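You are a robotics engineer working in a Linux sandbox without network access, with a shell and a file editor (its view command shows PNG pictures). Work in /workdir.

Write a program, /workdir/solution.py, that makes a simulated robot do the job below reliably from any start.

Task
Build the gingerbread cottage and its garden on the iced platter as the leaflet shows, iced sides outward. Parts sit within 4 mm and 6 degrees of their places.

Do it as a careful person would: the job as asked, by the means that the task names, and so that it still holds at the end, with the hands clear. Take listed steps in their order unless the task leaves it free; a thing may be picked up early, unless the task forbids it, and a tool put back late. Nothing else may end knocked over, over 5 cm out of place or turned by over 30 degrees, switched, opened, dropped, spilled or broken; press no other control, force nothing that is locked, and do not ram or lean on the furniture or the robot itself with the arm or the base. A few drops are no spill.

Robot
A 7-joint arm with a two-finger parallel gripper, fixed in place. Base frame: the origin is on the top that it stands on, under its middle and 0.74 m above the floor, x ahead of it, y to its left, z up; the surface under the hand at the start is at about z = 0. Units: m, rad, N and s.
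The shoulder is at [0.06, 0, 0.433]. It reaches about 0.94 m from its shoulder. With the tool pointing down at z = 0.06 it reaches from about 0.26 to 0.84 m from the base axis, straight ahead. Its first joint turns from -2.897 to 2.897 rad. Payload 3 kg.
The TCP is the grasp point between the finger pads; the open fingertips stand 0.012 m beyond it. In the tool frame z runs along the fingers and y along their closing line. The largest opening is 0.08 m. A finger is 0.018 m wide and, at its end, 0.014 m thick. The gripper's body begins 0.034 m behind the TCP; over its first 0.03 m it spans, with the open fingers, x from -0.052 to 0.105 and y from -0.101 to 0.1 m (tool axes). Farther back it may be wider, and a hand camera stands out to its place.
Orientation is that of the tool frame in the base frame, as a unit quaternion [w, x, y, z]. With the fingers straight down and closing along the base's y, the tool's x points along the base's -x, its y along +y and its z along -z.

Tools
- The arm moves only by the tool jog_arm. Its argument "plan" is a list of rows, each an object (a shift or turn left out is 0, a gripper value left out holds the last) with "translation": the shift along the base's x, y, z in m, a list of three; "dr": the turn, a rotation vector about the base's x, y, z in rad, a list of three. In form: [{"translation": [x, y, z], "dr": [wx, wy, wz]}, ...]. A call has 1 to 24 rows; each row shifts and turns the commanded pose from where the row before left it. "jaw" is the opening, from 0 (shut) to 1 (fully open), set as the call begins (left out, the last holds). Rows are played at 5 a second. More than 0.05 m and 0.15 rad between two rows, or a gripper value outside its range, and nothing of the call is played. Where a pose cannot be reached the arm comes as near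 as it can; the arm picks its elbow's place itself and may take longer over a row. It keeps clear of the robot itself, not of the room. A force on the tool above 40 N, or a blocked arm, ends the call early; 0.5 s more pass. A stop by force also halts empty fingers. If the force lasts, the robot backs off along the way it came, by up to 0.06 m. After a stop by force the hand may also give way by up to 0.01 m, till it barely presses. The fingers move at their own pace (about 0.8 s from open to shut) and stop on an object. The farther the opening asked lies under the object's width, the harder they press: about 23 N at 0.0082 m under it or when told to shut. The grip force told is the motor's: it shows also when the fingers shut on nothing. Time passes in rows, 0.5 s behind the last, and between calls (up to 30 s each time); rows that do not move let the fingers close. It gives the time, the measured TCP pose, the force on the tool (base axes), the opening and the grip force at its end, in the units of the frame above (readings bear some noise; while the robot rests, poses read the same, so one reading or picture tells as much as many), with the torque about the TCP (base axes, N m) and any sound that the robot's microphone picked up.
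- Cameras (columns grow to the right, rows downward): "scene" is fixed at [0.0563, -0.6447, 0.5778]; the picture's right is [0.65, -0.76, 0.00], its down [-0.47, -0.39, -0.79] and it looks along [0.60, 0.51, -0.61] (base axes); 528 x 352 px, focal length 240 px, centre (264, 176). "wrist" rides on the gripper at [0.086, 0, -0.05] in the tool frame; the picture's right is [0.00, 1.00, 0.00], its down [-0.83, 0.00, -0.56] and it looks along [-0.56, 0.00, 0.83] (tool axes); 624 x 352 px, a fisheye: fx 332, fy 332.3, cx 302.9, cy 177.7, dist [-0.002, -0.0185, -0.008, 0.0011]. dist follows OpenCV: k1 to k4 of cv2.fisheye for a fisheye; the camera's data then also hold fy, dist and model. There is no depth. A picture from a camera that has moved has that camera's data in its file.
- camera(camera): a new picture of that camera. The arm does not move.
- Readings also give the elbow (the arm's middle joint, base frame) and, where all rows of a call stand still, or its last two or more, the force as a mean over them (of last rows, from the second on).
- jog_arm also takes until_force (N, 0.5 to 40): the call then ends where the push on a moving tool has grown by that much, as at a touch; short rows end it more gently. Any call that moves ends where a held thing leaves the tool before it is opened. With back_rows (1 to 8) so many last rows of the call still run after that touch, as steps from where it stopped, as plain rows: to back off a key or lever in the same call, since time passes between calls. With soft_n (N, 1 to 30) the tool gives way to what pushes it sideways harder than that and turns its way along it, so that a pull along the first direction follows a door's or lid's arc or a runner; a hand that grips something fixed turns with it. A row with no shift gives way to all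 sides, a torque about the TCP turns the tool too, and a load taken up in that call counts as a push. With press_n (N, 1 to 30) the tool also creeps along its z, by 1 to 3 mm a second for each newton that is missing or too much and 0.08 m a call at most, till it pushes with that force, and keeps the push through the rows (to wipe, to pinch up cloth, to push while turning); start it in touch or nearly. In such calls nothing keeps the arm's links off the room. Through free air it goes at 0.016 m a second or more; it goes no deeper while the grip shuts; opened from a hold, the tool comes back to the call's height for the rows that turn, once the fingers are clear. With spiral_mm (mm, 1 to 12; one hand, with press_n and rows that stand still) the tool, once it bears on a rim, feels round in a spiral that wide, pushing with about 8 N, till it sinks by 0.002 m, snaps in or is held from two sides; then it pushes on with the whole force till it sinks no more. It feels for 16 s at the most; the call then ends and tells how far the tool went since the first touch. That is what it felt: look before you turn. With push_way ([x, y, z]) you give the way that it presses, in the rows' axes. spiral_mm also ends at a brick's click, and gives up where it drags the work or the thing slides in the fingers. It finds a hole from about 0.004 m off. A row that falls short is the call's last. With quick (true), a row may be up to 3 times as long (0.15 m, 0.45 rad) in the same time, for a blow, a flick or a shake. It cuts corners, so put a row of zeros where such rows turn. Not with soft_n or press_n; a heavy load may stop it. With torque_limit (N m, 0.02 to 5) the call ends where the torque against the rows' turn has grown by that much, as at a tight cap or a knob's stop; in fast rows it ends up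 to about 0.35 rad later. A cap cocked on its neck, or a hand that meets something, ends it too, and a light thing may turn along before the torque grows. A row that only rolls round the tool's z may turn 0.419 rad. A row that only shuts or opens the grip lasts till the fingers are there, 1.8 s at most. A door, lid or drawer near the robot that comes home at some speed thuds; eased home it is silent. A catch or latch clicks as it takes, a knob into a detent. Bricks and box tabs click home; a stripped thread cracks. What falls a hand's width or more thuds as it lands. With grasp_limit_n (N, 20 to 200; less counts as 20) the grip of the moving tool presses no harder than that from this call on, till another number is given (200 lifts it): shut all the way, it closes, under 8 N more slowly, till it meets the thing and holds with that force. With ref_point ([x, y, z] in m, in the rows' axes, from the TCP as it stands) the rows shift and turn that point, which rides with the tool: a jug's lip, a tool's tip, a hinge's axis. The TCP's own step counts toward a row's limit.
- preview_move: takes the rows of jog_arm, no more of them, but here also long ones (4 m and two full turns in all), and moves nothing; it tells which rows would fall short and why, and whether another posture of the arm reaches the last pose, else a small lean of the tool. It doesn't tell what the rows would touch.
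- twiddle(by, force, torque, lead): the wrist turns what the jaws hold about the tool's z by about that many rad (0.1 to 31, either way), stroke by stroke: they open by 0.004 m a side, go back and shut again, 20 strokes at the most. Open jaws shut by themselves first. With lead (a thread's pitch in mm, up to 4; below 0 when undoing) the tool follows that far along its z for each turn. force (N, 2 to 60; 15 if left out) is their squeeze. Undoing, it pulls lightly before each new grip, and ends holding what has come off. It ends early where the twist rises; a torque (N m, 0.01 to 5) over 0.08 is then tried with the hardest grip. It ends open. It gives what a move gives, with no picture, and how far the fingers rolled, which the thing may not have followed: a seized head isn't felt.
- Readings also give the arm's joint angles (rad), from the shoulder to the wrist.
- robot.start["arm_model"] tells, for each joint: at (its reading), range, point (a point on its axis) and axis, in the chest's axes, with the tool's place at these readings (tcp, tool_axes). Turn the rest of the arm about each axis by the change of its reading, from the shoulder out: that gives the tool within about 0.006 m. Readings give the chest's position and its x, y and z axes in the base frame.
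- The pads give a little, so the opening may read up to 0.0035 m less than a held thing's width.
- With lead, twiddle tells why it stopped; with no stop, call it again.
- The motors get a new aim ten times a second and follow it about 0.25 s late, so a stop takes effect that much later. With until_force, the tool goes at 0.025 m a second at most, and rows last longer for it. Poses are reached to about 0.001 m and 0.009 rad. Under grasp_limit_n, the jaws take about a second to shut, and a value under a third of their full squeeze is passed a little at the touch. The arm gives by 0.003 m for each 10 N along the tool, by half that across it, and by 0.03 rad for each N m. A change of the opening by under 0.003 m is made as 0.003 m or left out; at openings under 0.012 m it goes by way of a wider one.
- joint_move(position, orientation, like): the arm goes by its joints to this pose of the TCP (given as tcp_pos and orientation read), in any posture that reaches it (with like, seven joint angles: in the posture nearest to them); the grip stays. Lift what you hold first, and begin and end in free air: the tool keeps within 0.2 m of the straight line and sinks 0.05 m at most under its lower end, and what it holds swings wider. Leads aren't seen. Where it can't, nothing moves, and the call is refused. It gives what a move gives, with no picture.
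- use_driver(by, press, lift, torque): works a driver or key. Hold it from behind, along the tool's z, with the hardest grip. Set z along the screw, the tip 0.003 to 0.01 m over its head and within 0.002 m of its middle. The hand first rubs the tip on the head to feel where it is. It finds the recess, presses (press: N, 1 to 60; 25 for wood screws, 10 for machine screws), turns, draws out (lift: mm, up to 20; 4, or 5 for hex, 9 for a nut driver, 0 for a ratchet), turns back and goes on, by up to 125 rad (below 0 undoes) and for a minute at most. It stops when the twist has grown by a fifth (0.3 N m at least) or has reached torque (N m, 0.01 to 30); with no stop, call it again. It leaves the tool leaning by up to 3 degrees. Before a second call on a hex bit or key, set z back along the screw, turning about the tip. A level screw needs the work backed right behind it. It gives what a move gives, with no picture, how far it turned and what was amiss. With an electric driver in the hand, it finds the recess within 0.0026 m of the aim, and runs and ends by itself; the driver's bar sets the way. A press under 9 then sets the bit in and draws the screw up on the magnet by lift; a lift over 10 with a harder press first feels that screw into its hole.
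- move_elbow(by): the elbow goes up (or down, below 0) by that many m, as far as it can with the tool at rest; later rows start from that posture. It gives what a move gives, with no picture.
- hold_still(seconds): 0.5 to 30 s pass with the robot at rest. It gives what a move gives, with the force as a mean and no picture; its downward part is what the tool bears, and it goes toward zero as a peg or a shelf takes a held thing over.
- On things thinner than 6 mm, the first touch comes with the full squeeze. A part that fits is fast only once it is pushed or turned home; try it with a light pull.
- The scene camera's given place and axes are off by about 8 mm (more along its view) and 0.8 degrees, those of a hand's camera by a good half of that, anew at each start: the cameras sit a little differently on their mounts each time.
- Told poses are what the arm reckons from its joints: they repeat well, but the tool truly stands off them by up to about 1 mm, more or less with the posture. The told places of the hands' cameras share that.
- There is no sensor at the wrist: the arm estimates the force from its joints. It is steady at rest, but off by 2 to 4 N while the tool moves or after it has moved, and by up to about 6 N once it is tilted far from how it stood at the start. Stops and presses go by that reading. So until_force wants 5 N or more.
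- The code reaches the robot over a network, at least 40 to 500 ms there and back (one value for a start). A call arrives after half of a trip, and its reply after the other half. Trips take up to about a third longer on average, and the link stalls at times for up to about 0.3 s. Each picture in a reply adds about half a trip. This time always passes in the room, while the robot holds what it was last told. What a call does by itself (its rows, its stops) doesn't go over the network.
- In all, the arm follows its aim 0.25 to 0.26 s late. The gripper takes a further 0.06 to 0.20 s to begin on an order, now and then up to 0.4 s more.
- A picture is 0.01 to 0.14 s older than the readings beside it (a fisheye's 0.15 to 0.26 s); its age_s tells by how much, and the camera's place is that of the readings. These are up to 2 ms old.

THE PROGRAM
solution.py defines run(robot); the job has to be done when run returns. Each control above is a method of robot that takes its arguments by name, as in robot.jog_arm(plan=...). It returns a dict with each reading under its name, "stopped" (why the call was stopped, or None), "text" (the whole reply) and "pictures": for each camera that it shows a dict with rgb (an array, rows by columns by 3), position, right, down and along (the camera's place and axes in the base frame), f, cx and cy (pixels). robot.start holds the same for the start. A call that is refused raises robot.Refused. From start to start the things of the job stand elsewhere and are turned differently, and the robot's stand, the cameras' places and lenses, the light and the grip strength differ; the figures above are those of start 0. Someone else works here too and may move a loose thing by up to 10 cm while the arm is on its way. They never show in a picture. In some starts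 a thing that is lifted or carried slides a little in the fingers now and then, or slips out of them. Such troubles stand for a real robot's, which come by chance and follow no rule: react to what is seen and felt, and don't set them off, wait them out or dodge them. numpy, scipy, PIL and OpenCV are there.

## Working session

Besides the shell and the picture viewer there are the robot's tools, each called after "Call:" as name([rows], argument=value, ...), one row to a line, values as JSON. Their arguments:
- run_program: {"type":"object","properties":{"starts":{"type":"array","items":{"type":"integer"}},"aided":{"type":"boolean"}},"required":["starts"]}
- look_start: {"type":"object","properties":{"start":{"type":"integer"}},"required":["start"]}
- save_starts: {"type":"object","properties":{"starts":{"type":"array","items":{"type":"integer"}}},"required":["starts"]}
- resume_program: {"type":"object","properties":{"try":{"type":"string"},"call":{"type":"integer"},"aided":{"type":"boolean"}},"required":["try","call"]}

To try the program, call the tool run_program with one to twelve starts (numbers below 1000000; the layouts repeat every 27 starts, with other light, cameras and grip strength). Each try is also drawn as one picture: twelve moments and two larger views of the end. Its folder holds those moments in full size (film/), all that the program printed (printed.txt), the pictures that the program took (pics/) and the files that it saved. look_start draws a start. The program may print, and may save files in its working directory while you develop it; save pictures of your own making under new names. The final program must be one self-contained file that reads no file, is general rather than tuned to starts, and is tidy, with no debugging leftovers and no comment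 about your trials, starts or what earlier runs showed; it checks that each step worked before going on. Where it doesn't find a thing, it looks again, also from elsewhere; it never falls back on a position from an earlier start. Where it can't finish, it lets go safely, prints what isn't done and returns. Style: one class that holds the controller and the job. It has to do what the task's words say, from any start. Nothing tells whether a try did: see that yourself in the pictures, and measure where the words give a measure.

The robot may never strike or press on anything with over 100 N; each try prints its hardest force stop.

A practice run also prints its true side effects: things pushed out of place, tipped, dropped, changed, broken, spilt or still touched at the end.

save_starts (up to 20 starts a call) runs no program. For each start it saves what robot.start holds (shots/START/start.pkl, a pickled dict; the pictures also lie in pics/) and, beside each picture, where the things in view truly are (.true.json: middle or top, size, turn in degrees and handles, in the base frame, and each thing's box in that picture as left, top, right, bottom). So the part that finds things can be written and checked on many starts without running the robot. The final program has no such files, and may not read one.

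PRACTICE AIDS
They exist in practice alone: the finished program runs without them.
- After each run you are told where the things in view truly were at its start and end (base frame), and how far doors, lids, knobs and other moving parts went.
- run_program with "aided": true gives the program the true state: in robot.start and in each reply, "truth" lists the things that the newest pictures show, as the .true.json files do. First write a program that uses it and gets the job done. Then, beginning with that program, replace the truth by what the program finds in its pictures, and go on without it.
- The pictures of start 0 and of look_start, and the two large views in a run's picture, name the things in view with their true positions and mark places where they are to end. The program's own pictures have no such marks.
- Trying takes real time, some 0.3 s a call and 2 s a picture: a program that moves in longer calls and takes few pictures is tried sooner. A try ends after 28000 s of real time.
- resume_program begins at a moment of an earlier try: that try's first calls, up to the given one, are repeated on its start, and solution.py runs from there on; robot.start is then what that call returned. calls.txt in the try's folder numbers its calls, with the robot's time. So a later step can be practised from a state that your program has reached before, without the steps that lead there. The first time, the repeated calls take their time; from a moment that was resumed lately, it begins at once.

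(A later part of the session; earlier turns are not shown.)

```bash
cd /workdir; cat src/d_class.py
```

```text
# ---------------------------------------------------------------- the controller and the job

class Dropped(Exception):
    """The held part has left the fingers."""


class Stuck(Exception):
    """A move or a grip did not work out; the step may be tried again."""


FIXED = np.zeros(6)
LOOSE = np.array([4, 4, 4, 0.07, 0.07, 0.07])
TRIES = 24  # actions that one step of the leaflet may take
PATIENCE = 6  # how often the same trouble may come up in one step
STROKES = 10  # strokes that one action may take to stand a lollipop up
PRESS = 2.5  # how far the fingertips bear down on it, for a few newtons
BACK = 45.0  # how far the hand draws back to be clear of a part
SAG = 16.0  # room kept under a carried part, in case it slides in the fingers
COMFORT = 520.0  # distance from the shoulder's axis at which the hand turns most freely


def slack_of(part, upright):
    return LOOSE * (1, 1, 0.02 if upright and KINDS[part.name].rack else 1, not upright, not upright, 1)


class CottageBuilder:
    def __init__(self, robot):
        self.robot = robot
        self.rng = np.random.default_rng(0)
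        self.mount = np.eye(4)  # the hand camera's true pose in its told frame
        self.offset = np.zeros(3)  # from the tool's told place to where the camera's told place puts it
        self.arm_error = np.eye(4)  # takes the told pose of the tool to its true one, hereabouts
        self.platter = self.leaflet = self.held = self.board_colour = None
        self.furniture, self.racks, self.parts = [], [], []
        start, model = robot.start, robot.start["arm_model"]
        chest = frame(*np.array(start["chest position"]) * 1000)
        chest[:3, :3] = np.array(start["chest axes"]).T
        self.home_joints, self.limits = np.array(model["at"]), np.array(model["range"])
        self.pivots = carry_points(chest, np.array(model["point"]) * 1000)
        self.axes = unit(np.array(model["axis"]) @ chest[:3, :3].T)
        self.crosses = np.array([np.cross(np.eye(3), axis) for axis in self.axes])
        self.home_tool = frame(*np.array(model["tcp"]) * 1000)
        self.home_tool[:3, :3] = np.array(model["tool_axes"]).T
        self.home_tool = chest @ self.home_tool
        self.note(start)
        self.camera_to_tool = inv(make_view(start["pictures"]["wrist"], self.mount).told) @ self.told

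    # ------------------------------------------------------------ the arm's geometry

    def forward(self, joints):
        """The tool's pose, and a point on and the direction of each joint's axis."""
        angles = (joints - self.home_joints)[:, None, None]
        turns = np.eye(3) + np.sin(angles) * self.crosses + (1 - np.cos(angles)) * self.crosses @ self.crosses
        link, points, axes = np.eye(4), np.empty((7, 3)), np.empty((7, 3))
        for i in range(7):
            points[i], axes[i] = link[:3, :3] @ self.pivots[i] + link[:3, 3], link[:3, :3] @ self.axes[i]
            link[:3, :3] = link[:3, :3] @ turns[i]
            link[:3, 3] = points[i] - link[:3, :3] @ self.pivots[i]
        return link @ self.home_tool, points, axes

    def inverse(self, pose, joints):
        """Joint angles near the given ones for a pose, and how far they keep from their limits (rad)."""
        low, high = self.limits.T
        for count in range(60):
            tool, points, axes = self.forward(joints)
            error = np.r_[(pose[:3, 3] - tool[:3, 3]) / 1000, 0.3 * cv2.Rodrigues(pose[:3, :3] @ tool[:3, :3].T)[0].ravel()]
            jacobian = np.r_[np.cross(axes, tool[:3, 3] - points).T / 1000, 0.3 * axes.T]
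            pseudo = jacobian.T @ inv(jacobian @ jacobian.T + 1e-4 * np.eye(6))
            ease = -0.6 * ((2 * joints - low - high) / (high - low)) ** 7 - 0.1 * joints * (np.arange(7) == 2)
            step = pseudo @ error + (ease - pseudo @ jacobian @ ease) * (count < 50)
            if abs(step).max() < 1e-3:
                break
            joints = np.clip(joints + step * min(1, 0.4 / abs(step).max()), low, high)
        elbow_bend, elbow_swing = joints[3] - 0.47, 1 - abs(joints[2])
        return joints, min((joints - low).min(), (high - joints).min(), elbow_bend, elbow_swing) if norm(error) < 1e-3 else -1

    def posture(self, pose):
        heading = np.arctan2(pose[1, 3], pose[0, 3] - self.pivots[0, 0])
        return max((self.inverse(pose, np.array([heading, 0.3, 0, 2, 0, 0.8, roll])) for roll in (-2.6, -0.8, 1)),
                   key=lambda found: found[1])

    def reachable(self, pose, spare=0.08):
        joints, margin = self.posture(pose)
        return margin > spare and self.arm_room(joints) > 5

    # ------------------------------------------------------------ keeping clear

    def scenery(self, without=None):
        return self.furniture + self.racks + [p for p in self.parts if p.found and p is not self.held and p is not without]

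    def obstacles(self, without=None):
        return self.scenery(without) + ([self.leaflet] if self.leaflet else [])

    def room(self, tool, enough, opening=None, without=None, laden=False):
        """How far the hand at that pose (if laden, with what it holds) is from everything else, up to enough."""
        movers = [Record(shape=fingers(round(min(80, opening or self.opening))), pose=tool), Record(shape=PALM, pose=tool)]
        if laden and self.held:
            movers += [Record(shape=self.held.shape, pose=shifted(tool @ self.held.in_hand, -UP * sag)) for sag in (0, SAG)]
        return clearance(movers, self.obstacles(without), enough)

    def arm_room(self, joints):
        points = self.forward(joints)[1]
        links = [Record(shape=ARM_LINK, pose=frame(*(points[5] + (points[3] - points[5]) * k))) for k in (0, 0.25, 0.5)]
        return clearance(links, self.obstacles(), 20)

    def route(self, start, goal, spin=0.0):
        """Poses from start to goal, turning by about spin, and no higher than it takes to clear everything."""
        swing = Rotation.from_rotvec(turn_between(start, goal))
        yaw = 2 * np.arctan2(*swing.as_quat()[2:])
        yaw += 2 * np.pi * np.round((spin - yaw) / (2 * np.pi))
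        lean = (Rotation.from_rotvec(-yaw * UP) * swing).as_rotvec()
        count = int(max(1, np.ceil(max(norm(goal[:2, 3] - start[:2, 3]) / 15, abs(yaw) / 0.12, norm(lean) / 0.1))))
        margin = 12 if not self.held else 30 if self.held.slid else 9
        poses = []
        for share in np.linspace(0, 1, count + 1):
            pose = twist(np.r_[0, 0, 0, share * yaw * UP]) @ twist(np.r_[0, 0, 0, share * lean]) @ start
            pose[:3, 3] = np.r_[(start + share * (goal - start))[:2, 3], min(start[2, 3], goal[2, 3])]
            while (room := self.room(pose, margin, laden=True)) < margin:
                pose[2, 3] += max(3, margin - room)
            poses.append(pose)
        heights = ndimage.maximum_filter1d([pose[2, 3] for pose in poses], 3)
        heights[0], heights[-1] = max(heights[0], start[2, 3]), max(heights[-1], goal[2, 3])
        heights = np.minimum(np.maximum.accumulate(heights), np.maximum.accumulate(heights[::-1])[::-1])
        for pose, height in zip(poses, heights):
            pose[2, 3] = height
        return poses + [goal]

    # ------------------------------------------------------------ moving

    def note(self, reply):
        self.aim = self.told = frame(*np.array(reply["tcp_pos"]) * 1000 + self.offset)
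        self.told[:3, :3] = Rotation.from_quat(np.roll(reply["orientation"], -1)).as_matrix()
        self.joints, self.opening, self.squeeze = np.array(reply["joint angles"]), reply["opening"] * 1000, reply["gripper_force"]

    @property
    def tool(self):
        return self.arm_error @ self.told

    def grips(self, hold):
        return max(0.45 * hold.width, hold.width - 8) < self.opening < hold.width + 3.5 and self.squeeze > 0.45

    def act(self, control, **arguments):
        """Runs a control of the robot; tells whether it ran to its end."""
        try:
            reply = control(**arguments)
        except self.robot.Refused as refusal:
            raise Stuck(str(refusal)) from refusal
        self.note(reply)
        if self.held and not self.grips(self.held.grip):
            part, self.held = self.held, None
            back = (part.taken_from - self.tool)[:3, 3]
            part.pose, part.found = shifted(self.tool @ part.in_hand, back * min(1, 55 / norm(back))), False
            raise Dropped("it slipped from the fingers")
        return not reply["stopped"]

    def follow(self, poses, step=40, **options):
        """Takes the tool through the poses at up to step mm a row; tells whether nothing stopped it."""
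        rows, aim = [], self.aim
        for pose in poses:
            pose = inv(self.arm_error) @ pose
            move = motion(aim, pose)
            if abs(move).max() > 1e-6:
                count = int(np.ceil(max(norm(move[:3]) / step, norm(move[3:]) / min(0.14, step / 100))))
                rows += [{"translation": list(move[:3] / count / 1000), "dr": list(move[3:] / count)}] * count
            aim = pose
        rows += [{}] * (1 if rows else 3)
        if not all(self.act(self.robot.jog_arm, plan=rows[i:i + 24], **options) for i in range(0, len(rows), 24)):
            return False
        distance, angle = gap(self.told, aim)
        if distance < 1.5 and angle < 0.8:  # the joints' own play is not worth chasing in full
            self.aim = twist(0.6 * motion(self.told, aim), self.told[:3, 3]) @ self.told
        return True

    def set_jaws(self, opening):
        if abs(min(opening, 80) - self.opening) > 3:
            self.follow([], jaw=min(1.0, opening / 80))

    def slide_to(self, goal, spin=0.0):
        self.follow(self.route(self.tool, goal, spin), 20 if self.held else 40)
        distance, angle = gap(self.tool, goal)
        return distance < 5 and angle < 3

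    def perch(self, pose, joints, height):
        """A pose well above the given one that the same posture reaches, and its joint angles."""
        pose = shifted(pose, UP * max(0, height - pose[2, 3]))
        outward = pose[:2, 3] - self.pivots[0, :2]
        for radius in np.linspace(max(norm(outward), 330), COMFORT, 12):
            pose[:2, 3] = self.pivots[0, :2] + unit(outward) * radius
            found, margin = self.inverse(pose, joints)
            if margin > 0.06:
                break
        return pose, found

    def hop(self, joints, splits=3):
        """Goes to these joint angles, in shorter moves where a long one is refused."""
        pose = self.forward(joints)[0]
        try:
            self.act(self.robot.joint_move, position=list(pose[:3, 3] / 1000), like=list(joints),
                     orientation=list(np.roll(Rotation.from_matrix(pose[:3, :3]).as_quat(), 1)))
        except Stuck:
            if splits:
                self.hop((self.joints + joints) / 2, splits - 1)
                self.hop(joints, splits - 1)
            elif abs(joints - self.joints).max() > 0.8:
                raise

    def swing_to(self, goal, joints):
        """Goes up, changes the arm's posture by its joints and comes down at the goal."""
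        for count, height in product((2, 3, 5), range(230, 520, 55)):
            (start, first), (_, last) = self.perch(self.tool, self.joints, height), self.perch(goal, joints, height)
            stops = [self.perch(self.forward(angles)[0], angles, height)[1] for angles in np.linspace(first, last, count)[1:-1]] + [last]
            if all(self.room(self.forward(angles)[0], 35, laden=True) >= 35
                   for leg in zip([first] + stops, stops) for angles in np.linspace(*leg, 13)):
                if gap(self.tool, start)[0] > 5:
                    self.slide_to(start)
                for stop in stops:
                    self.hop(stop)
                break
        return self.slide_to(goal)

    def joints_for(self, goal):
        """Joint angles for a pose: near the present ones, unless another posture has much more to spare."""
        (joints, margin), (near, near_margin) = self.posture(goal), self.inverse(goal, self.joints)
        return near if near_margin > min(0.25, margin - 0.05) else joints

    def travel(self, goal):
        """Takes the hand to a pose in free air."""
        joints = self.joints_for(goal)
        change = joints - self.joints
        if (self.held or abs(change).max() < 0.8) and self.slide_to(goal, change[0] + change[2] - change[6]):
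            return
        if not self.swing_to(goal, joints):
            raise Stuck("the hand did not get to where it should")

    # ------------------------------------------------------------ looking

    def look(self):
        view = make_view(self.robot.camera(camera="wrist")["pictures"]["wrist"], self.mount)
        view.fingers, view.hand, view.to_tool = fingers(round(self.opening)), self.told, inv(view.pose) @ self.told
        return view if self.board_colour is None else classify(view, self.board_colour)

    def look_from(self, eye, target):
        """A picture of target from eye, or from as near to it as the arm gets."""
        outward = eye[:2] - self.pivots[0, :2]
        for pull in np.linspace(0, 1, 9):
            at = eye + np.r_[unit(outward) * (COMFORT - norm(outward)), 60] * pull
            along, options = unit(target - at), []
            for heading in np.radians([0, 90, 180, 270]):
                right = unit(np.cross(self.platter.pose[:3, :2] @ [np.cos(heading), np.sin(heading)], along))
                camera = frame(*at)
                camera[:3, :3] = np.array([right, np.cross(along, right), along]).T
                tool = camera @ self.camera_to_tool
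                if tool[2, 2] < -0.72 and self.room(tool, 25) >= 25 and self.reachable(tool, 0.2):
                    options.append(tool)
            if options:
                with suppress(Stuck):
                    self.travel(min(options, key=lambda tool: norm(self.joints_for(tool) - self.joints)))
                break
        return self.look()

    def on_platter(self, *point):
        return carry_points(self.platter.pose, point)

    def find_platter(self):
        """Looks down from several places till the platter's beads show."""
        self.follow([shifted(self.tool, UP * max(0, 400 - self.tool[2, 3]))], jaw=0.3)
        for radius, heading in product((500, 380, 620), (10, 45, -25, 80, -60)):
            self.travel(frame(yaw=heading) @ frame(radius, 0, 420, pitch=205))
            view = self.look()
            score, pose = spot_platter(view)
            if score > 0.35:
                colour = board_colour_in(view, pose)
                found = sight_platter(classify(view, colour), pose)
                if found.share > 0.4 and found.matched > 150:
                    self.platter, self.board_colour = found, colour
                    return
        raise Stuck("the iced platter was not found")

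    def calibrate(self):
        """Finds how the camera sits on the hand, and the platter's exact pose, from views all round it."""
        rough = self.platter.pose
        rough = frame(*rough[:2, 3], 0, np.degrees(np.arctan2(rough[1, 0], rough[0, 0])))
< truncated lines 285-619 >
...       if found := self.transfer(part, here, holds, ends) or passed and self.to_bed(part, here, holds, passed + ends):
                return found
            passed += ends
            ends = [rest for rest in rests if rest not in passed and self.transfer(part, rest, firm, ends)]

    def hook(self, part):
        """How the lower fingertip of the open, leaning hand gets farthest under an edge of a flat-lying plate and raises it.

        Gives the tool's path, the grip that the jaws then close to, and a rack to stand the plate in.
        """
        top, rests = np.sign(part.pose[2, 0]) * FACE, list(self.rests(part))
        stroke = (80 - KINDS[part.name].thick) / 2
        for bite, lean, toward, offset, side in product((12, 9, 7, 5, 4, 3, 2), np.radians((40, 35, 30)),
                                                        map(in_plane, range(0, 360, 90)), (0, 12, -12, 24, -24), (1, -1)):
            across = np.cross(top, toward)
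            offset += part.shape.centre @ across
            ahead, aside = part.shape.cloud @ toward, part.shape.cloud @ across
            near = ahead[abs(aside - offset) < 9].min(initial=ahead.max())
            edge, length = near * toward + offset * across, ahead.max() - near
            hold = grip(edge + (3 - FINGERTIP) * toward, toward, side * top, KINDS[part.name].thick)
            axis, slope = part.pose[:3, :3] @ across, -np.arcsin(part.pose[2, :3] @ toward)
            tipping = twist(np.r_[0, 0, 0, axis * (np.pi / 2 - lean - slope)], carry_points(part.pose, edge - top * hold.width / 2))
            tool = tipping @ part.pose @ hold.pose @ frame(y=side * stroke, z=bite - 3)
            if length < 30 or not self.has_room(part, tool, 80) or not self.reachable(tool):
                continue
            inward, angles = unit(np.cross(axis, UP)), np.linspace(slope, max(slope, np.pi / 2 - lean - np.arctan2(stroke, length)), 7)
            arc = length * (np.outer(np.sin(angles) - np.sin(slope), UP) + np.outer(np.cos(slope) - np.cos(angles), inward))
            path = [shifted(tool, way + (3 + 4.5 * k ** 0.5) * inward) for k, way in enumerate(arc)]
            if all(self.room(pose, 1, 80, part) > -1 for pose in path[1:]) and (
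                    found := self.transfer(part, place(part.name, path[-1] @ inv(hold.pose), 0), [hold], rests)):
                return [shifted(tool, -4 * inward - 1.5 * UP)] + path, *found
        raise Stuck(f"no grip takes the {part.name} to its place")

    def pry_up(self, part):
        """Tips up a plate that lies flat and is too wide for the jaws, and stands it in a rack."""
        self.inspect(part)
        (start, *path), hold, goal = self.hook(part)
        self.set_jaws(80)
        self.travel(start @ frame(z=-BACK))
        self.follow([start @ frame(z=-8)], 5, until_force=10)
        self.follow([start], 1, until_force=6)
        self.follow([shifted(path[0], UP * np.clip((self.tool - path[0])[2, 3], -1.5, 1))] + path[1:], 2.5, until_force=15)
        part.pose = path[-1] @ inv(hold.pose)
        self.take(part, hold)
        self.put(part, goal)

    def pick(self, part, hold):
        tool = part.pose @ hold.pose
        self.set_jaws(hold.width + next((extra for extra in (18, 12) if self.has_room(part, tool, hold.width + extra)), 9))
        self.travel(tool @ frame(z=-BACK))
        self.follow([tool], 5, until_force=10)
        self.take(part, hold)

    def close_on(self, part, hold):
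        """Shuts the fingers on a part.  A lollipop is met slowly, and only pinched once it has a dent, or it may break."""
        if KINDS[part.name].rack is HOLDER and part.gripped:
            for opening in np.arange(hold.width + 1.5, 0.75 * hold.width, -0.25):
                self.follow([], jaw=(opening + 4) / 80)
                self.follow([], jaw=opening / 80)
                self.follow([])
                if self.squeeze > 1.6:
                    return
        elif KINDS[part.name].rack is HOLDER and hold.by_faces:
            self.follow([], jaw=(hold.width + 1) / 80)
            self.follow([])
        self.follow([], jaw=0, grasp_limit_n=20)

    def take(self, part, hold):
        """Grips the part that is between the fingers and lifts it clear."""
        tool = part.pose @ hold.pose
        if gap(self.tool, tool)[0] < 3:
            self.close_on(part, hold)
        part.views = []
        if not self.grips(hold):
            self.let_go(part, hold)
            part.found, part.place = False, None
            raise Stuck(f"the fingers did not close on the {part.name}")
        if KINDS[part.name].colour == DOUGH and not hold.by_faces:  # it stays as short as the grip has made it
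            part.dents = np.maximum(part.dents, (hold.width - PAD_GIVE - self.opening) * hold.pose[:3, 1] ** 2)
            part.shape = dented(KINDS[part.name].shape, part.dents)
        off = inv(self.tool) @ part.pose @ hold.pose
        part.in_hand = frame(off[0, 3], 0, off[2, 3], pitch=np.degrees(np.arctan2(off[0, 2], off[2, 2]))) @ inv(hold.pose)
        part.grip, part.place, part.taken_from, part.slid, part.gripped, self.held = hold, None, part.pose, False, True, part
        if self.hole_of(part) is not None:
            self.follow([shifted(self.tool, part.pose[:3, 2] * 18)], 3)
        lift = 6
        while lift < 100 and clearance([Record(shape=part.shape, pose=shifted(part.pose, UP * lift))], self.obstacles(), 5) < 5:
            lift += 2
        self.follow([shifted(tool, UP * lift)], 5)

    def let_go(self, part, hold):
        """Opens as far as there is room, so that the fingers do not drag the part, and draws back."""
        self.held = None
        openings = [min(80, hold.width + extra) for extra in ((26, 20, 14, 8) if KINDS[part.name].rack is HOLDER else (8,))]
        self.follow([], jaw=next((wide for wide in openings if self.room(self.tool, 2, wide, part) > 1), openings[-1]) / 80)
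        self.follow([self.tool @ frame(z=-BACK)], 8)

    def put(self, part, goal):
        """Lowers the held part into the goal, feeling for the way in where it catches, and lets go of it."""
        landing = goal.pose @ frame(*goal.above)
        across = landing[:3, 0]
        first, second = (np.cross(goal.way, across), across)[::1 if part.grip.by_faces else -1]
        first = landing[:3, 1] if goal.above.any() else first
        nudges = [first * k for k in (0, 1.2, -1.2, 2.4, -2.4)] + [second * k for k in (1.2, -1.2)]

        def tool(height, nudge=0.0):
            return shifted(landing, goal.way * height + nudge) @ inv(part.in_hand)

        height = goal.depth + SAG + 8
        self.travel(tool(height))
        for count, nudge in enumerate(nudges):
            if count < 2:
                self.register([self.look()])
            self.follow([tool(height, nudge)], 5)
            if height < 15 or self.follow([tool(10, nudge)], 3, until_force=10):
                self.follow([tool(0, nudge)], 2, until_force=10)
            height = (self.tool - tool(0))[:3, 3] @ goal.way
            if height < (2.5 if goal.depth < 12 else 7):
                return self.settle(part, goal)
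            part.slid = height > goal.depth + 3
            if part.slid:
                break
            height += 4
            self.follow([tool(height, nudge)], 2)
        self.follow([shifted(self.tool, goal.way * max(0, goal.depth + SAG + 8 - height))], 4)
        raise Stuck(f"the {part.name} slid in the fingers" if part.slid else f"the {part.name} does not go home")

    def settle(self, part, goal):
        """Lets go of a part that has got to its goal."""
        if goal.above.any():
            self.follow([goal.pose @ inv(part.in_hand)], 1, until_force=6)
        part.pose = self.tool @ part.in_hand
        if self.hole_of(part) is not None:
            self.balance(shifted(goal.pose @ inv(part.in_hand), UP * max(0, (part.pose - goal.pose)[2, 3] - 1)))
        self.let_go(part, part.grip)

    def balance(self, seat):
        """Presses a lollipop on the floor of its hole and eases the grip, so that it stays upright."""
        self.follow([shifted(seat, -1.2 * UP)], 1)
        self.held = None
        self.follow([], jaw=(self.opening + 2.8) / 80)
        self.follow([])

    def stand_up(self, part, target):
        """Rolls a lollipop that leans in its gumdrop upright under the shut fingertips, as more grips might break it.

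        The stroke is brisk, or its tip creeps.  It ends beyond the hole's middle, by as much as the falls so far call for.
        """
        goal = self.nearest_goal(part, target).pose
        tools = [goal @ frame(z=TOP + FINGERTIP, yaw=yaw, roll=180) for yaw in (90, -90)]
        tools = [tool for tool in tools if self.has_room(part, tool, 1) and self.reachable(tool)]
        if not tools:
            raise Stuck(f"the fingers do not get to the {part.name}")
        tool = max(tools, key=lambda tool: self.posture(tool)[1])
        beyond, bias, side = 0.25, np.zeros(3), np.zeros(3)
        self.set_jaws(0)
        for _ in range(STROKES):
            self.travel(shifted(tool, 25 * UP))
            part.views = []
            self.locate(part, [self.look()])
            if self.sits(part, target) or self.hole_of(part) is None:
                return
            lean = (carry_points(part.pose, TOP * UP) - goal[:3, 3]) * (1, 1, 0)
            drop = carry_points(goal, TOP * UP)[2] - carry_points(part.pose, part.shape.corners)[:, 2].max()
            side, last = unit(lean) * (norm(lean) > 7), side
            beyond, bias = beyond + 0.02 * side @ last, bias - 0.3 * side * last.any()
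            end = bias - beyond * lean if side.any() else lean * min(1, 2.5 / norm(lean))
            turn = np.clip(2.5 * turn_between(self.nearest_goal(part, target).pose, part.pose)[2], -0.45, 0.45)

            def stroke(left, height):
                way = end + (lean - end) * left + (height - drop * left ** 2) * UP
                return twist(np.r_[way, 0, 0, turn * left], tool[:3, 3]) @ tool

            self.follow([stroke(1, 12), stroke(1, 3)], 10)
            self.follow([stroke(1, 0)] + [stroke(left, -PRESS) for left in (1, 0.8, 0.55, 0.3, 0.1, 0)]
                        + [stroke(0, height) for height in (0, 3, 8)], 14)

    def put_back(self, part):
        """Sets the held part down in its rack, or where it was taken from if the hand does not get there so."""
        homes = sorted((part.home, part.home @ frame(yaw=180)), key=lambda pose: gap(pose, part.taken_from)[1])
        home = next((pose for pose in homes if self.can_hold(part, part.grip, place(part.name, pose, 0))), part.taken_from)
        self.travel(shifted(home, UP * 55) @ inv(part.in_hand))
        self.follow([home @ inv(part.in_hand)], 2, until_force=10)
        part.pose, part.found = home, not part.slid
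        self.let_go(part, part.grip)

    # ------------------------------------------------------------ the job

    def nearest_goal(self, part, target):
        return min(self.goals(part, target), key=lambda goal: gap(part.pose, goal.pose)[1])

    def sits(self, part, target):
        distance, angle = gap(part.pose, self.nearest_goal(part, target).pose, part.shape.centre)
        return distance < 3 and angle < 4.5

    def in_the_way(self, part, target):
        """The uppermost other part that bars the way to one of the leaflet's places, if any."""
        goal = self.goals(part, target)[0]
        path = [Record(shape=part.shape, pose=shifted(goal.pose, goal.way * height)) for height in (6, 20, 45)]
        barring = [other for other in self.parts if other is not part and clearance(path, [other], 0) < -2.5]
        return max(barring, key=lambda other: centre_of(other)[2], default=None)

    def move(self, part, goals):
        if not (found := self.plan(part, goals)):
            return self.pry_up(part)
        (hold, goal), planned = found, part.pose
        self.measure(part, hold)
        if gap(planned @ hold.pose, part.pose @ hold.pose)[0] > 5:
            raise Stuck(f"the {part.name} has shifted")
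        part.missed.append(hold)
        self.pick(part, hold)
        self.put(part, goal)
        part.missed = []

    def advance(self, target):
        """Does the next thing that one of the leaflet's steps needs, and looks at what came of it."""
        if self.held:
            self.put_back(self.held)
            self.review(self.views_round(0, 0))
            return
        for part in self.parts:
            if not part.found:
                self.find_again(part)
                return
        spot = self.on_platter(*target.pose[:3, 3])
        part = min((p for p in self.parts if p.name == target.name and not p.place),
                   key=lambda p: (norm(p.pose[:3, 3] - spot) > 30, gap(p.pose, p.home)[0] < 10, norm(centre_of(p)[:2])))
        if not self.sits(part, target):
            if other := self.in_the_way(part, target):
                self.move(other, list(self.rests(other)))
                self.inspect(other)
                return
            if (floor := self.hole_of(part)) is not None and norm(floor - spot) < 6:
                self.stand_up(part, target)
            else:
                self.move(part, self.goals(part, target))
        part.place = target if self.sits(part, target) else None
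        self.inspect(part)

    def open_steps(self):
        return [target for target in LEAFLET if not any(part.place is target for part in self.parts)]

    def check_all(self):
        self.set_jaws(25)
        self.review(self.views_round(0, 0))
        for part in self.parts:
            if part.place and self.hole_of(part) is not None:
                self.inspect(part)

    def assemble(self):
        """Works through the leaflet's steps, always at the first one that is open, and checks the whole at the end."""
        tries, troubles = Counter(), Counter()
        while steps := self.open_steps():
            tries[steps[0]] += 1
            if tries[steps[0]] > TRIES:
                raise Stuck(f"the {steps[0].name} does not stay at its place")
            try:
                self.advance(steps[0])
                if not self.open_steps():
                    self.check_all()
            except (Dropped, Stuck) as trouble:
                troubles[steps[0], str(trouble)] += 1
                if troubles[steps[0], str(trouble)] == PATIENCE:
                    raise Stuck(str(trouble)) from trouble

    def build(self):
        try:
            self.find_platter()
            self.survey(self.calibrate())
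            self.assemble()
        except Stuck as trouble:
            print("Stopped:", trouble)
        with suppress(Dropped, Stuck):
            if self.held:
                self.put_back(self.held)
        with suppress(Dropped, Stuck):
            self.follow([shifted(self.tool, UP * max(0, 260 - self.tool[2, 3]))], 10)
        if self.open_steps():
            print("Not in place:", ", ".join(target.name for target in self.open_steps()))
```

```bash
cd /workdir; sed -n 285,622p src/d_class.py
```

```text
        self.furniture = [self.platter, Record(shape=shape([box((-120, 200), (-390, 390), (0, BOARD_TOP), BOARD, 8)]), pose=rough),
                          Record(shape=shape([box((-600, 210), (-600, 600), (-40, 0), OTHER, 50)]), pose=rough)]
        self.leaflet = Record(shape=LEAFLET_ROOM, pose=rough)
        beads, sightings, views = BEADS[::7], [], []
        for heading, lean, distance in ((0, 15, 270), (-90, 40, 220), (90, 40, 220), (180, 15, 220), (180, 45, 230)):
            tools = [rough @ frame(10, 0, PLATTER_TOP, heading) @ frame(pitch=less - lean) @ frame(z=distance, yaw=90, roll=180)
                     @ self.camera_to_tool for less in (0, 12, 24)]
            with suppress(Stuck, StopIteration):
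                self.travel(next(filter(self.reachable, tools)))
            view = self.look()
            seen = max((sight_platter(view, guess) for guess in (rough, spot_platter(view)[1])), key=lambda seen: seen.share)
            if seen.share > 0.55:
                views.append(view)
                sightings.append(carry_points(inv(view.told) @ seen.pose, beads))
        if len(views) < 3:
            raise Stuck("the platter was not seen well enough")

        def misfit(x):
            where = carry_points(rough @ twist(x[6:]), beads)
            return np.concatenate([(carry_points(view.told @ twist(x[:6]), seen) - where).ravel() / 2.5
                                   for view, seen in zip(views, sightings)]
                                  + [x / [5, 5, 5, 0.01, 0.01, 0.01, 50, 50, 0.5, 0.002, 0.002, 1]])

        x = least_squares(misfit, np.zeros(12), x_scale=np.repeat([1, 0.005, 1, 0.005], 3)).x
        self.mount = twist(x[:6])
        for body in self.furniture:
            body.pose = rough @ twist(x[6:])
        rows = np.concatenate([np.c_[view.hand[:3, :3], np.eye(3)] for view in views] + [0.3 * np.eye(6)[3:]])
        apart = np.concatenate([(view.told - view.hand)[:3, 3] for view in views] + [np.zeros(3)])
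        self.offset = np.linalg.lstsq(rows, apart, rcond=None)[0][3:]
        self.aim = self.told = shifted(self.told, self.offset)
        for view in views:
            view.pose = view.told @ self.mount
            view.to_tool = inv(view.pose) @ shifted(view.hand, self.offset)
        self.board_colour = board_colour_in(views[0], self.platter.pose)
        return [classify(view, self.board_colour) for view in views]

    def views_round(self, x, y, turn=0):
        """Pictures of a spot (in the platter's frame) from above and from four sides."""
        target = self.on_platter(x, y, 30)
        eyes = [frame(x, y, 0, turn) @ [dx, dy, z, 1] for dx, dy, z in
                ((-150, -60, 310), (-40, 130, 300), (0, 0, 340), (50, -130, 300), (160, 50, 280))]
        return [self.look_from(self.on_platter(*eye[:3]), target) for eye in eyes]

    def best_match(self, candidates, views, upright):
        """Fits (part, pose) candidates to the views; gives the part that matches best its pose, and returns it."""
        fits = []
        for part, part.pose in candidates:
            rack = [Record(shape=KINDS[part.name].rack, pose=part.pose)] if upright and KINDS[part.name].rack else []
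            fit(views, [(part, slack_of(part, upright))], self.scenery(part) + rack, (8, 6, 4, 3, 2), (0, 0))
            sunk = -clearance([part], self.scenery(part), 0)
            fits.append((part.matched * part.share * (1 - ramp(sunk, 2, 12)), part, part.matched, part.share, part.pose))
        _, part, part.matched, part.share, part.pose = max(fits, key=lambda found: found[0])
        return part

    def recognise(self, views, upright):
        """Gives the parts that are not yet found the poses in which the views show them."""
        corner, size = (frame(-125, -395), (330, 790, 145)) if upright else (frame(-230, -500), (460, 1000, 180))
        hull = carve(views, self.scenery(), self.leaflet, self.platter.pose @ corner, size)
        for body in self.scenery()[len(self.furniture):]:
            erase(hull, body, 3)
        tried, guesses, fresh = {name: [] for name in KINDS}, {}, []
        while kinds := {part.name: part for part in self.parts if not part.found and len(tried[part.name]) < 7}:
            guesses = {name: guesses.get(name) or seek(name, hull, upright, self.rng, tried[name]) for name in kinds}
            name = max(kinds, key=lambda n: (guesses[n][0] - 0.2) * KINDS[n].shape.radius ** 0.5)
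            best, pose = guesses.pop(name)
            if best < 0.25:
                break
            poses = [pose]
            while len(poses) < (2 if upright else 6) and (
                    rival := seek(name, hull, upright, self.rng, tried[name] + poses))[0] > 0.7 * best:
                poses.append(rival[1])
            alike = [part for part in kinds.values() if KINDS[part.name].rack is KINDS[name].rack and upright] or [kinds[name]]
            last = [] if upright or kinds[name].pose is None else [kinds[name].pose]
            part = self.best_match(product(alike, poses + last), views, upright)
            part.found = part.share > 0.33 and part.matched > 60
            if part.found:
                fresh.append(part)
                erase(hull, part, 9)
                guesses = {name: (score, pose) for name, (score, pose) in guesses.items() if pose is not None
                           and norm(carry_points(pose, KINDS[name].shape.centre) - centre_of(part)) > 70}
            else:
                tried[name] += poses + [pose]
        return self.confirm(fresh, views, upright)

    def confirm(self, fresh, views, upright):
        """Adjusts the views and freshly found parts to each other; keeps those that then match, each the right way round."""
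        racks = {part: Record(shape=KINDS[part.name].rack, pose=part.pose) for part in fresh if upright and KINDS[part.name].rack}
        known = [self.platter] + [part for part in self.parts if part.found and part not in fresh]
        fit(views, [(body, FIXED) for body in known] + [(part, slack_of(part, upright)) for part in fresh],
            self.furniture[1:] + self.racks + list(racks.values()), drift=(1.0, 0.003))
        for part in fresh:
            part.found, part.views = (part.share > 0.42, []) if upright else (part.share > 0.5, list(views))
            if part.found and part in racks:
                racks[part].pose = part.pose
                self.racks.append(racks[part])
        fresh = [part for part in fresh if part.found]
        for first, second in combinations(fresh, 2):
            if {first.name, second.name} in LOOK_ALIKES:
                self.tell_apart(first, second, views)
        for part in fresh:
            if part.name == "candy stick":
                part.pose = rolled_upright(part)
            if not KINDS[part.name].two_faced and iced_side(part, views, self.scenery()) < 0:
                part.pose = part.pose @ frame(yaw=180)
            if part.home is None:
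                part.home = part.pose
        return fresh

    def tell_apart(self, first, second, views):
        """Lets two parts of like outline change places if the ground shows through them so."""
        vote = 0
        for view, sign in product(views, (1, -1)):
            shown = render(view, self.scenery() + [hand_in(view)])[2]
            first.pose, second.pose = second.pose, first.pose
            open_here = np.isin(shown, (BOARD, WALNUT, OTHER)) & (render(view, self.scenery() + [hand_in(view)])[2] == DOUGH)
            covered = np.where(shown == BOARD, view.like[BOARD][::2, ::2], view.like[DOUGH][::2, ::2]) - 0.5
            vote += sign * covered[open_here].sum()
        if vote > 0:
            first.pose, second.pose = second.pose, first.pose

    def survey(self, views):
        """Finds every part of the kit on the board."""
        self.parts = [Record(name=name, shape=sort.shape, pose=None, found=False, place=None, home=None, gripped=False,
                             dents=np.zeros(3), views=[], missed=[]) for name, sort in KINDS.items() for _ in range(sort.count)]
        for turn in (0, 90):
            views = views + self.views_round(40, 280, turn) + self.views_round(40, -280, turn)
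            for upright in (True, True, False)[:3 if turn else 2]:
                self.recognise(views, upright)
                if all(part.found for part in self.parts):
                    return

    def track_platter(self, views):
        """Follows the platter, with what stands on it, where it has been pushed."""
        views = [view for view in views if norm((view.pose - self.platter.pose)[:2, 3]) < 200]
        if len(views) < 3:
            return
        for pose in chain([self.platter.pose], (spot_platter(view)[1] for view in views)):
            seen = Record(shape=self.platter.shape, pose=pose)
            fit(views, [(seen, [8, 8, 0, 0, 0, 0.03])], self.scenery()[1:], (12, 8, 5, 3, 2), (0, 0))
            if seen.share > 0.45 or seen.expected < 400:
                break
        if seen.share > 0.45 and seen.matched > 400 and max(gap(seen.pose, self.platter.pose, bead)[0] for bead in BEADS) > 2:
            push = seen.pose @ inv(self.platter.pose)
            for body in [self.platter] + [part for part in self.parts if part.place]:
                body.pose = push @ body.pose

    def review(self, views):
        """Holds all known parts against the views, and looks closer at those that do not match."""
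        self.track_platter(views)
        known = [part for part in self.parts if part.found]
        fit(views, [(body, FIXED) for body in [self.platter] + known], self.furniture[1:] + self.racks, (5, 3, 2))
        for part in [part for part in known if part.expected > 100 and part.share < 0.3]:
            with suppress(Stuck):
                self.inspect(part)

    def spot_of(self, part):
        return carry_points(inv(self.platter.pose), centre_of(part))[:2]

    def find_again(self, part):
        """Searches for a part round where it was last, and then all over the board."""
        self.follow([shifted(self.tool, UP * max(0, 200 - self.tool[2, 3]))], 10)
        self.set_jaws(25)
        last = np.zeros(2) if part.pose is None else self.spot_of(part)
        turn = self.rng.uniform(0, 90)
        for spot in sorted([last, (40, 0), (40, 280), (40, -280), (-150, 0)], key=lambda spot: norm(last - spot)):
            views = self.views_round(*spot, turn)
            self.review(views)
            if fresh := self.recognise(views, False):
                views += self.views_round(*self.spot_of(fresh[0]), turn + 90)
                for glimpsed in fresh:
                    glimpsed.found = False
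                self.recognise(views, False)
            if part.found:
                return
        raise Stuck(f"the {part.name} was not found")

    def register(self, views, part=None):
        """Learns the arm's error hereabouts from the platter and what stands on it; with part, measures that too."""
        anchors = [self.platter] + [p for p in self.parts if p.place and p is not part]
        others = [body for body in self.scenery(part) if not any(body is anchor for anchor in anchors)]
        if self.held:
            others.append(Record(shape=self.held.shape, pose=self.told @ self.held.in_hand))
        fit(views, [(body, FIXED) for body in anchors] + ([(part, LOOSE)] if part else []), others,
            (12, 8, 5, 3, 2, 2) if part else (6, 4, 3, 2))
        self.arm_error = views[-1].pose @ inv(views[-1].told @ self.mount)

    def locate(self, part, views):
        """Measures a part's pose in new views and in those taken since it was last touched."""
        for other in self.parts:
            other.views = other.views + views if other is part else []
        pose, floor = None, self.hole_of(part)
        if floor is not None and not self.plumb(part):
            self.register(part.views)
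            pose = fit_lollipop(part, part.views, floor)
        if pose is None:
            self.refit(part, views)
        else:
            part.pose = pose
        if part.place and not self.sits(part, part.place):
            part.place = None

    def refit(self, part, views):
        """Fits a part to its views.  One that was set at its place is only taken to have left it if another pose matches clearly better."""
        before = part.pose
        self.register(part.views, part)
        if part.share < 0.7:
            guesses = [frame(z=7, pitch=pitch, roll=roll) @ frame(z=-7) for pitch, roll in product((-19, -10, 0, 10, 19), (-11, 0, 11))]
            guesses += [frame(y=y) for y in (-18, -9, 9, 18)]
            self.best_match(product([part], [part.pose] + [before @ guess for guess in guesses]), part.views, False)
            self.register(part.views, part)
        stayed = Record(shape=part.shape, pose=before)
        for body in (stayed, part):
            fit(views, [(body, FIXED)], self.scenery(part), ())
        if part.place and part.matched * part.share <= 1.6 * stayed.matched * stayed.share and stayed.share > 0.22:
            part.pose = before
        elif part.share < (0.37 if part.pose[2, 2] > 0.9 else 0.5):
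            part.pose, part.found, part.place, part.views = before, False, None, []
            raise Stuck(f"the {part.name} is not where it was")
        elif (floor := self.hole_of(part)) is not None and self.plumb(part):
            part.pose = twist(np.r_[0, 0, 0, np.cross(part.pose[:3, 2], UP)], carry_points(part.pose, HEAD * UP)) @ part.pose
            part.pose[2, 3] = floor[2]

    def hole_of(self, part):
        """The middle of the floor of the hole that a lollipop stands in, or None."""
        floors = [self.on_platter(*spot, PLATTER_TOP) for spot in GUMDROPS] + [r.pose[:3, 3] for r in self.racks if r.shape is HOLDER]
        if KINDS[part.name].rack is HOLDER and part.pose[2, 2] > 0.9:
            return next((floor for floor in floors if norm(floor - part.pose[:3, 3]) < 6), None)

    @staticmethod
    def plumb(part):
        """Whether a lollipop still balances in its hole as it was laid out; once it leans, it leans far."""
        return not part.gripped and part.pose[2, 2] > np.cos(np.radians(4.5))

    def inspect(self, part):
        """Measures a part's pose from above."""
        face, foot = part.pose[:3, 0] * (1 if part.pose[2, 0] > -0.3 else -1), part.pose[:3, 1]
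        eyes = [centre_of(part) + 185 * unit(UP + out * face + along * foot) for out, along in ((0.45, -0.45), (0.45, 0.45), (-0.3, 0))]
        part.views = []
        self.locate(part, [self.look_from(eye, centre_of(part)) for eye in eyes])

    def measure(self, part, hold):
        """Measures a part's pose from both sides of where the hand takes it."""
        views = []
        for side in sorted((-55, 55), key=lambda y: gap(self.tool, part.pose @ hold.pose @ frame(y=y))[0]):
            for back, rise in ((55, 0), (55, 30), (80, 40), (60, 80), (100, 80)):
                pose = shifted(part.pose @ hold.pose @ frame(y=side, z=-back), UP * rise)
                if self.room(pose, 12) >= 12 and self.reachable(pose):
                    self.travel(pose)
                    views.append(self.look())
                    break
            else:
                views.append(self.look_from(centre_of(part) + 200 * UP + side * (part.pose @ hold.pose)[:3, 1], centre_of(part)))
        self.locate(part, views)

    # ------------------------------------------------------------ picking and placing

    def has_room(self, part, tool, opening):
        return (tool[2, 2] < -0.3 and self.room(tool, 1, opening, part) > -0.5
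                and all(self.room(tool @ frame(z=-back), 2, opening, part) > 0.5 for back in (15, 30, BACK)))

    def can_hold(self, part, hold, *spots):
        """Whether the hand gets to and away from the part at these spots with that grip; each spot keeps the answers."""
        tests = (lambda tool: self.has_room(part, tool, hold.width + 9),
                 lambda tool: self.reachable(tool) and self.reachable(tool @ frame(z=-BACK), 0.05))
        for (stage, test), spot in product(enumerate(tests), spots):
            if (hold, stage) not in spot.holds:
                spot.holds[hold, stage] = test(spot.pose @ hold.pose)
            if not spot.holds[hold, stage]:
                return False
        return True

    def transfer(self, part, start, holds, goals):
        """The best and most upright of the grips that takes a part from start to one of the goals, and that goal; or None."""
        options = [(hold.cost + round((start.pose[2] + goal.pose[2]) @ hold.pose[:, 2], 1), hold, goal) for hold in holds
                   if start.pose[2] @ hold.pose[:, 2] < -0.3 for goal in goals if goal.pose[2] @ hold.pose[:, 2] < -0.3]
        return next(((hold, goal) for _, hold, goal in sorted(options, key=lambda option: option[0])
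                     if self.can_hold(part, hold, start, goal)), None)

    def goals(self, part, target):
        turn = self.platter.pose[:3, :3]
        return [place(part.name, self.platter.pose @ target.pose @ frame(yaw=yaw), target.depth, turn @ target.way, target.above)
                for yaw in (0, 180)[:1 + KINDS[part.name].two_faced]]

    def rests(self, part):
        """The ways in which a part can stand in the free racks, or else lie where it was found."""
        if not KINDS[part.name].rack:
            yield place(part.name, part.home, 5)
        taken = [centre_of(p)[:2] for p in self.parts if p.found and p is not part]
        free = [rack for rack in self.racks if rack.shape is KINDS[part.name].rack
                and all(norm(spot - rack.pose[:2, 3]) > 30 for spot in taken)]
        yaws = range(0, 360, 30 if KINDS[part.name].rack is HOLDER else 180)
        for rack, roll, yaw in product(sorted(free, key=lambda rack: gap(rack.pose, part.pose)[0]), KINDS[part.name].rolls, yaws):
            corners = carry_points(frame(roll=roll), part.shape.corners)
            seat = frame(0, -(corners[:, 1].min() + corners[:, 1].max()) / 2, -corners[:, 2].min(), roll=roll)
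            yield place(part.name, rack.pose @ frame(yaw=yaw) @ seat, rack.shape.high[2])

    def beds(self, part):
        """Level spots on the board, the platter or empty racks where a part can lie flat, the nearer ones first."""
        eye = self.on_platter(0, 0, 1e4)
        rays = unit(self.on_platter(*product(range(-190, 205, 3), range(-460, 460, 3), [0])) - eye)
        depth, owner, _ = cast(eye, rays, self.obstacles(part))
        ground = eye + rays * depth[:, None] + np.outer(owner >= len(self.furniture + self.racks), 50 * UP)
        flat = frame(pitch=-90 * np.sign(part.pose[2, 0])) @ frame(*-part.shape.cloud.mean(0))
        spots = [self.platter.pose @ frame(*spot) for spot in product(range(-80, 161, 20), range(-330, 331, 30), [0], range(0, 360, 30))]
        compass = [[1, 1, 0, -1, -1, -1, 0, 1], [0, 1, 1, 1, 0, -1, -1, -1]]
        for spot in sorted(spots, key=lambda spot: norm(spot[:3, 3] - centre_of(part)) + self.rng.uniform(0, 150)):
            near = ground[(abs(ground[:, :2] - spot[:2, 3]) < part.shape.radius).all(1)]
            under = near[depth_inside(part.shape.solids, carry_points(inv(spot @ flat), near) * (0, 1, 1)) > -3]
            top = under[:, 2].max()
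            if top < 40 and ((under[under[:, 2] > top - 2.5, :2] - spot[:2, 3]) @ compass).max(0).min() > 10:
                yield place(part.name, shifted(spot @ flat, UP * (top + 4 - spot[2, 3])), 3)

    def to_bed(self, part, here, holds, ends):
        """A grip across the rim, and a clear spot to lay the part on from which a leaning grip raises it to one of the ends."""
        across = list(islice((hold for hold in holds if not hold.by_faces and self.can_hold(part, hold, here)), 30))
        side = np.sign(part.pose[2, 0])
        raising = list(islice((hold for hold in grips_of(part.name) if across and -0.85 < side * hold.pose[0, 2] < -0.5
                               and (side * carry_points(hold.pose, PALM.corners)[:, 0]).min() > -2
                               and any(self.can_hold(part, hold, end) for end in ends)), 3))
        for bed in self.beds(part) if raising else ():
            around = [place(part.name, shifted(bed.pose, off), 0) for off in product((3, -3), (3, -3), [0])]
            if any(self.can_hold(part, hold, *around) for hold in raising) and (found := self.transfer(part, here, across, [bed])):
                return found

    def plan(self, part, goals):
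        """A grip and where to take the part with it: to a goal, or else to a rack or a clear spot for a better grip; or None."""
        here, grips = place(part.name, part.pose, 0), grips_of(part.name)
        if found := self.transfer(part, here, [hold for hold in KINDS[part.name].grips if hold not in part.missed], goals):
            return found
        holds = [hold for hold in grips if hold not in part.missed and self.has_room(part, part.pose @ hold.pose, hold.width + 9)]
        firm = [hold for hold in grips if hold.by_faces and hold.cost < 2]
        ends, passed, rests = goals, [], list(self.rests(part))
        while holds and ends:
            if found := self.transfer(part, here, holds, ends) or passed and self.to_bed(part, here, holds, passed + ends):
                return found
            passed += ends
            ends = [rest for rest in rests if rest not in passed and self.transfer(part, rest, firm, ends)]
```

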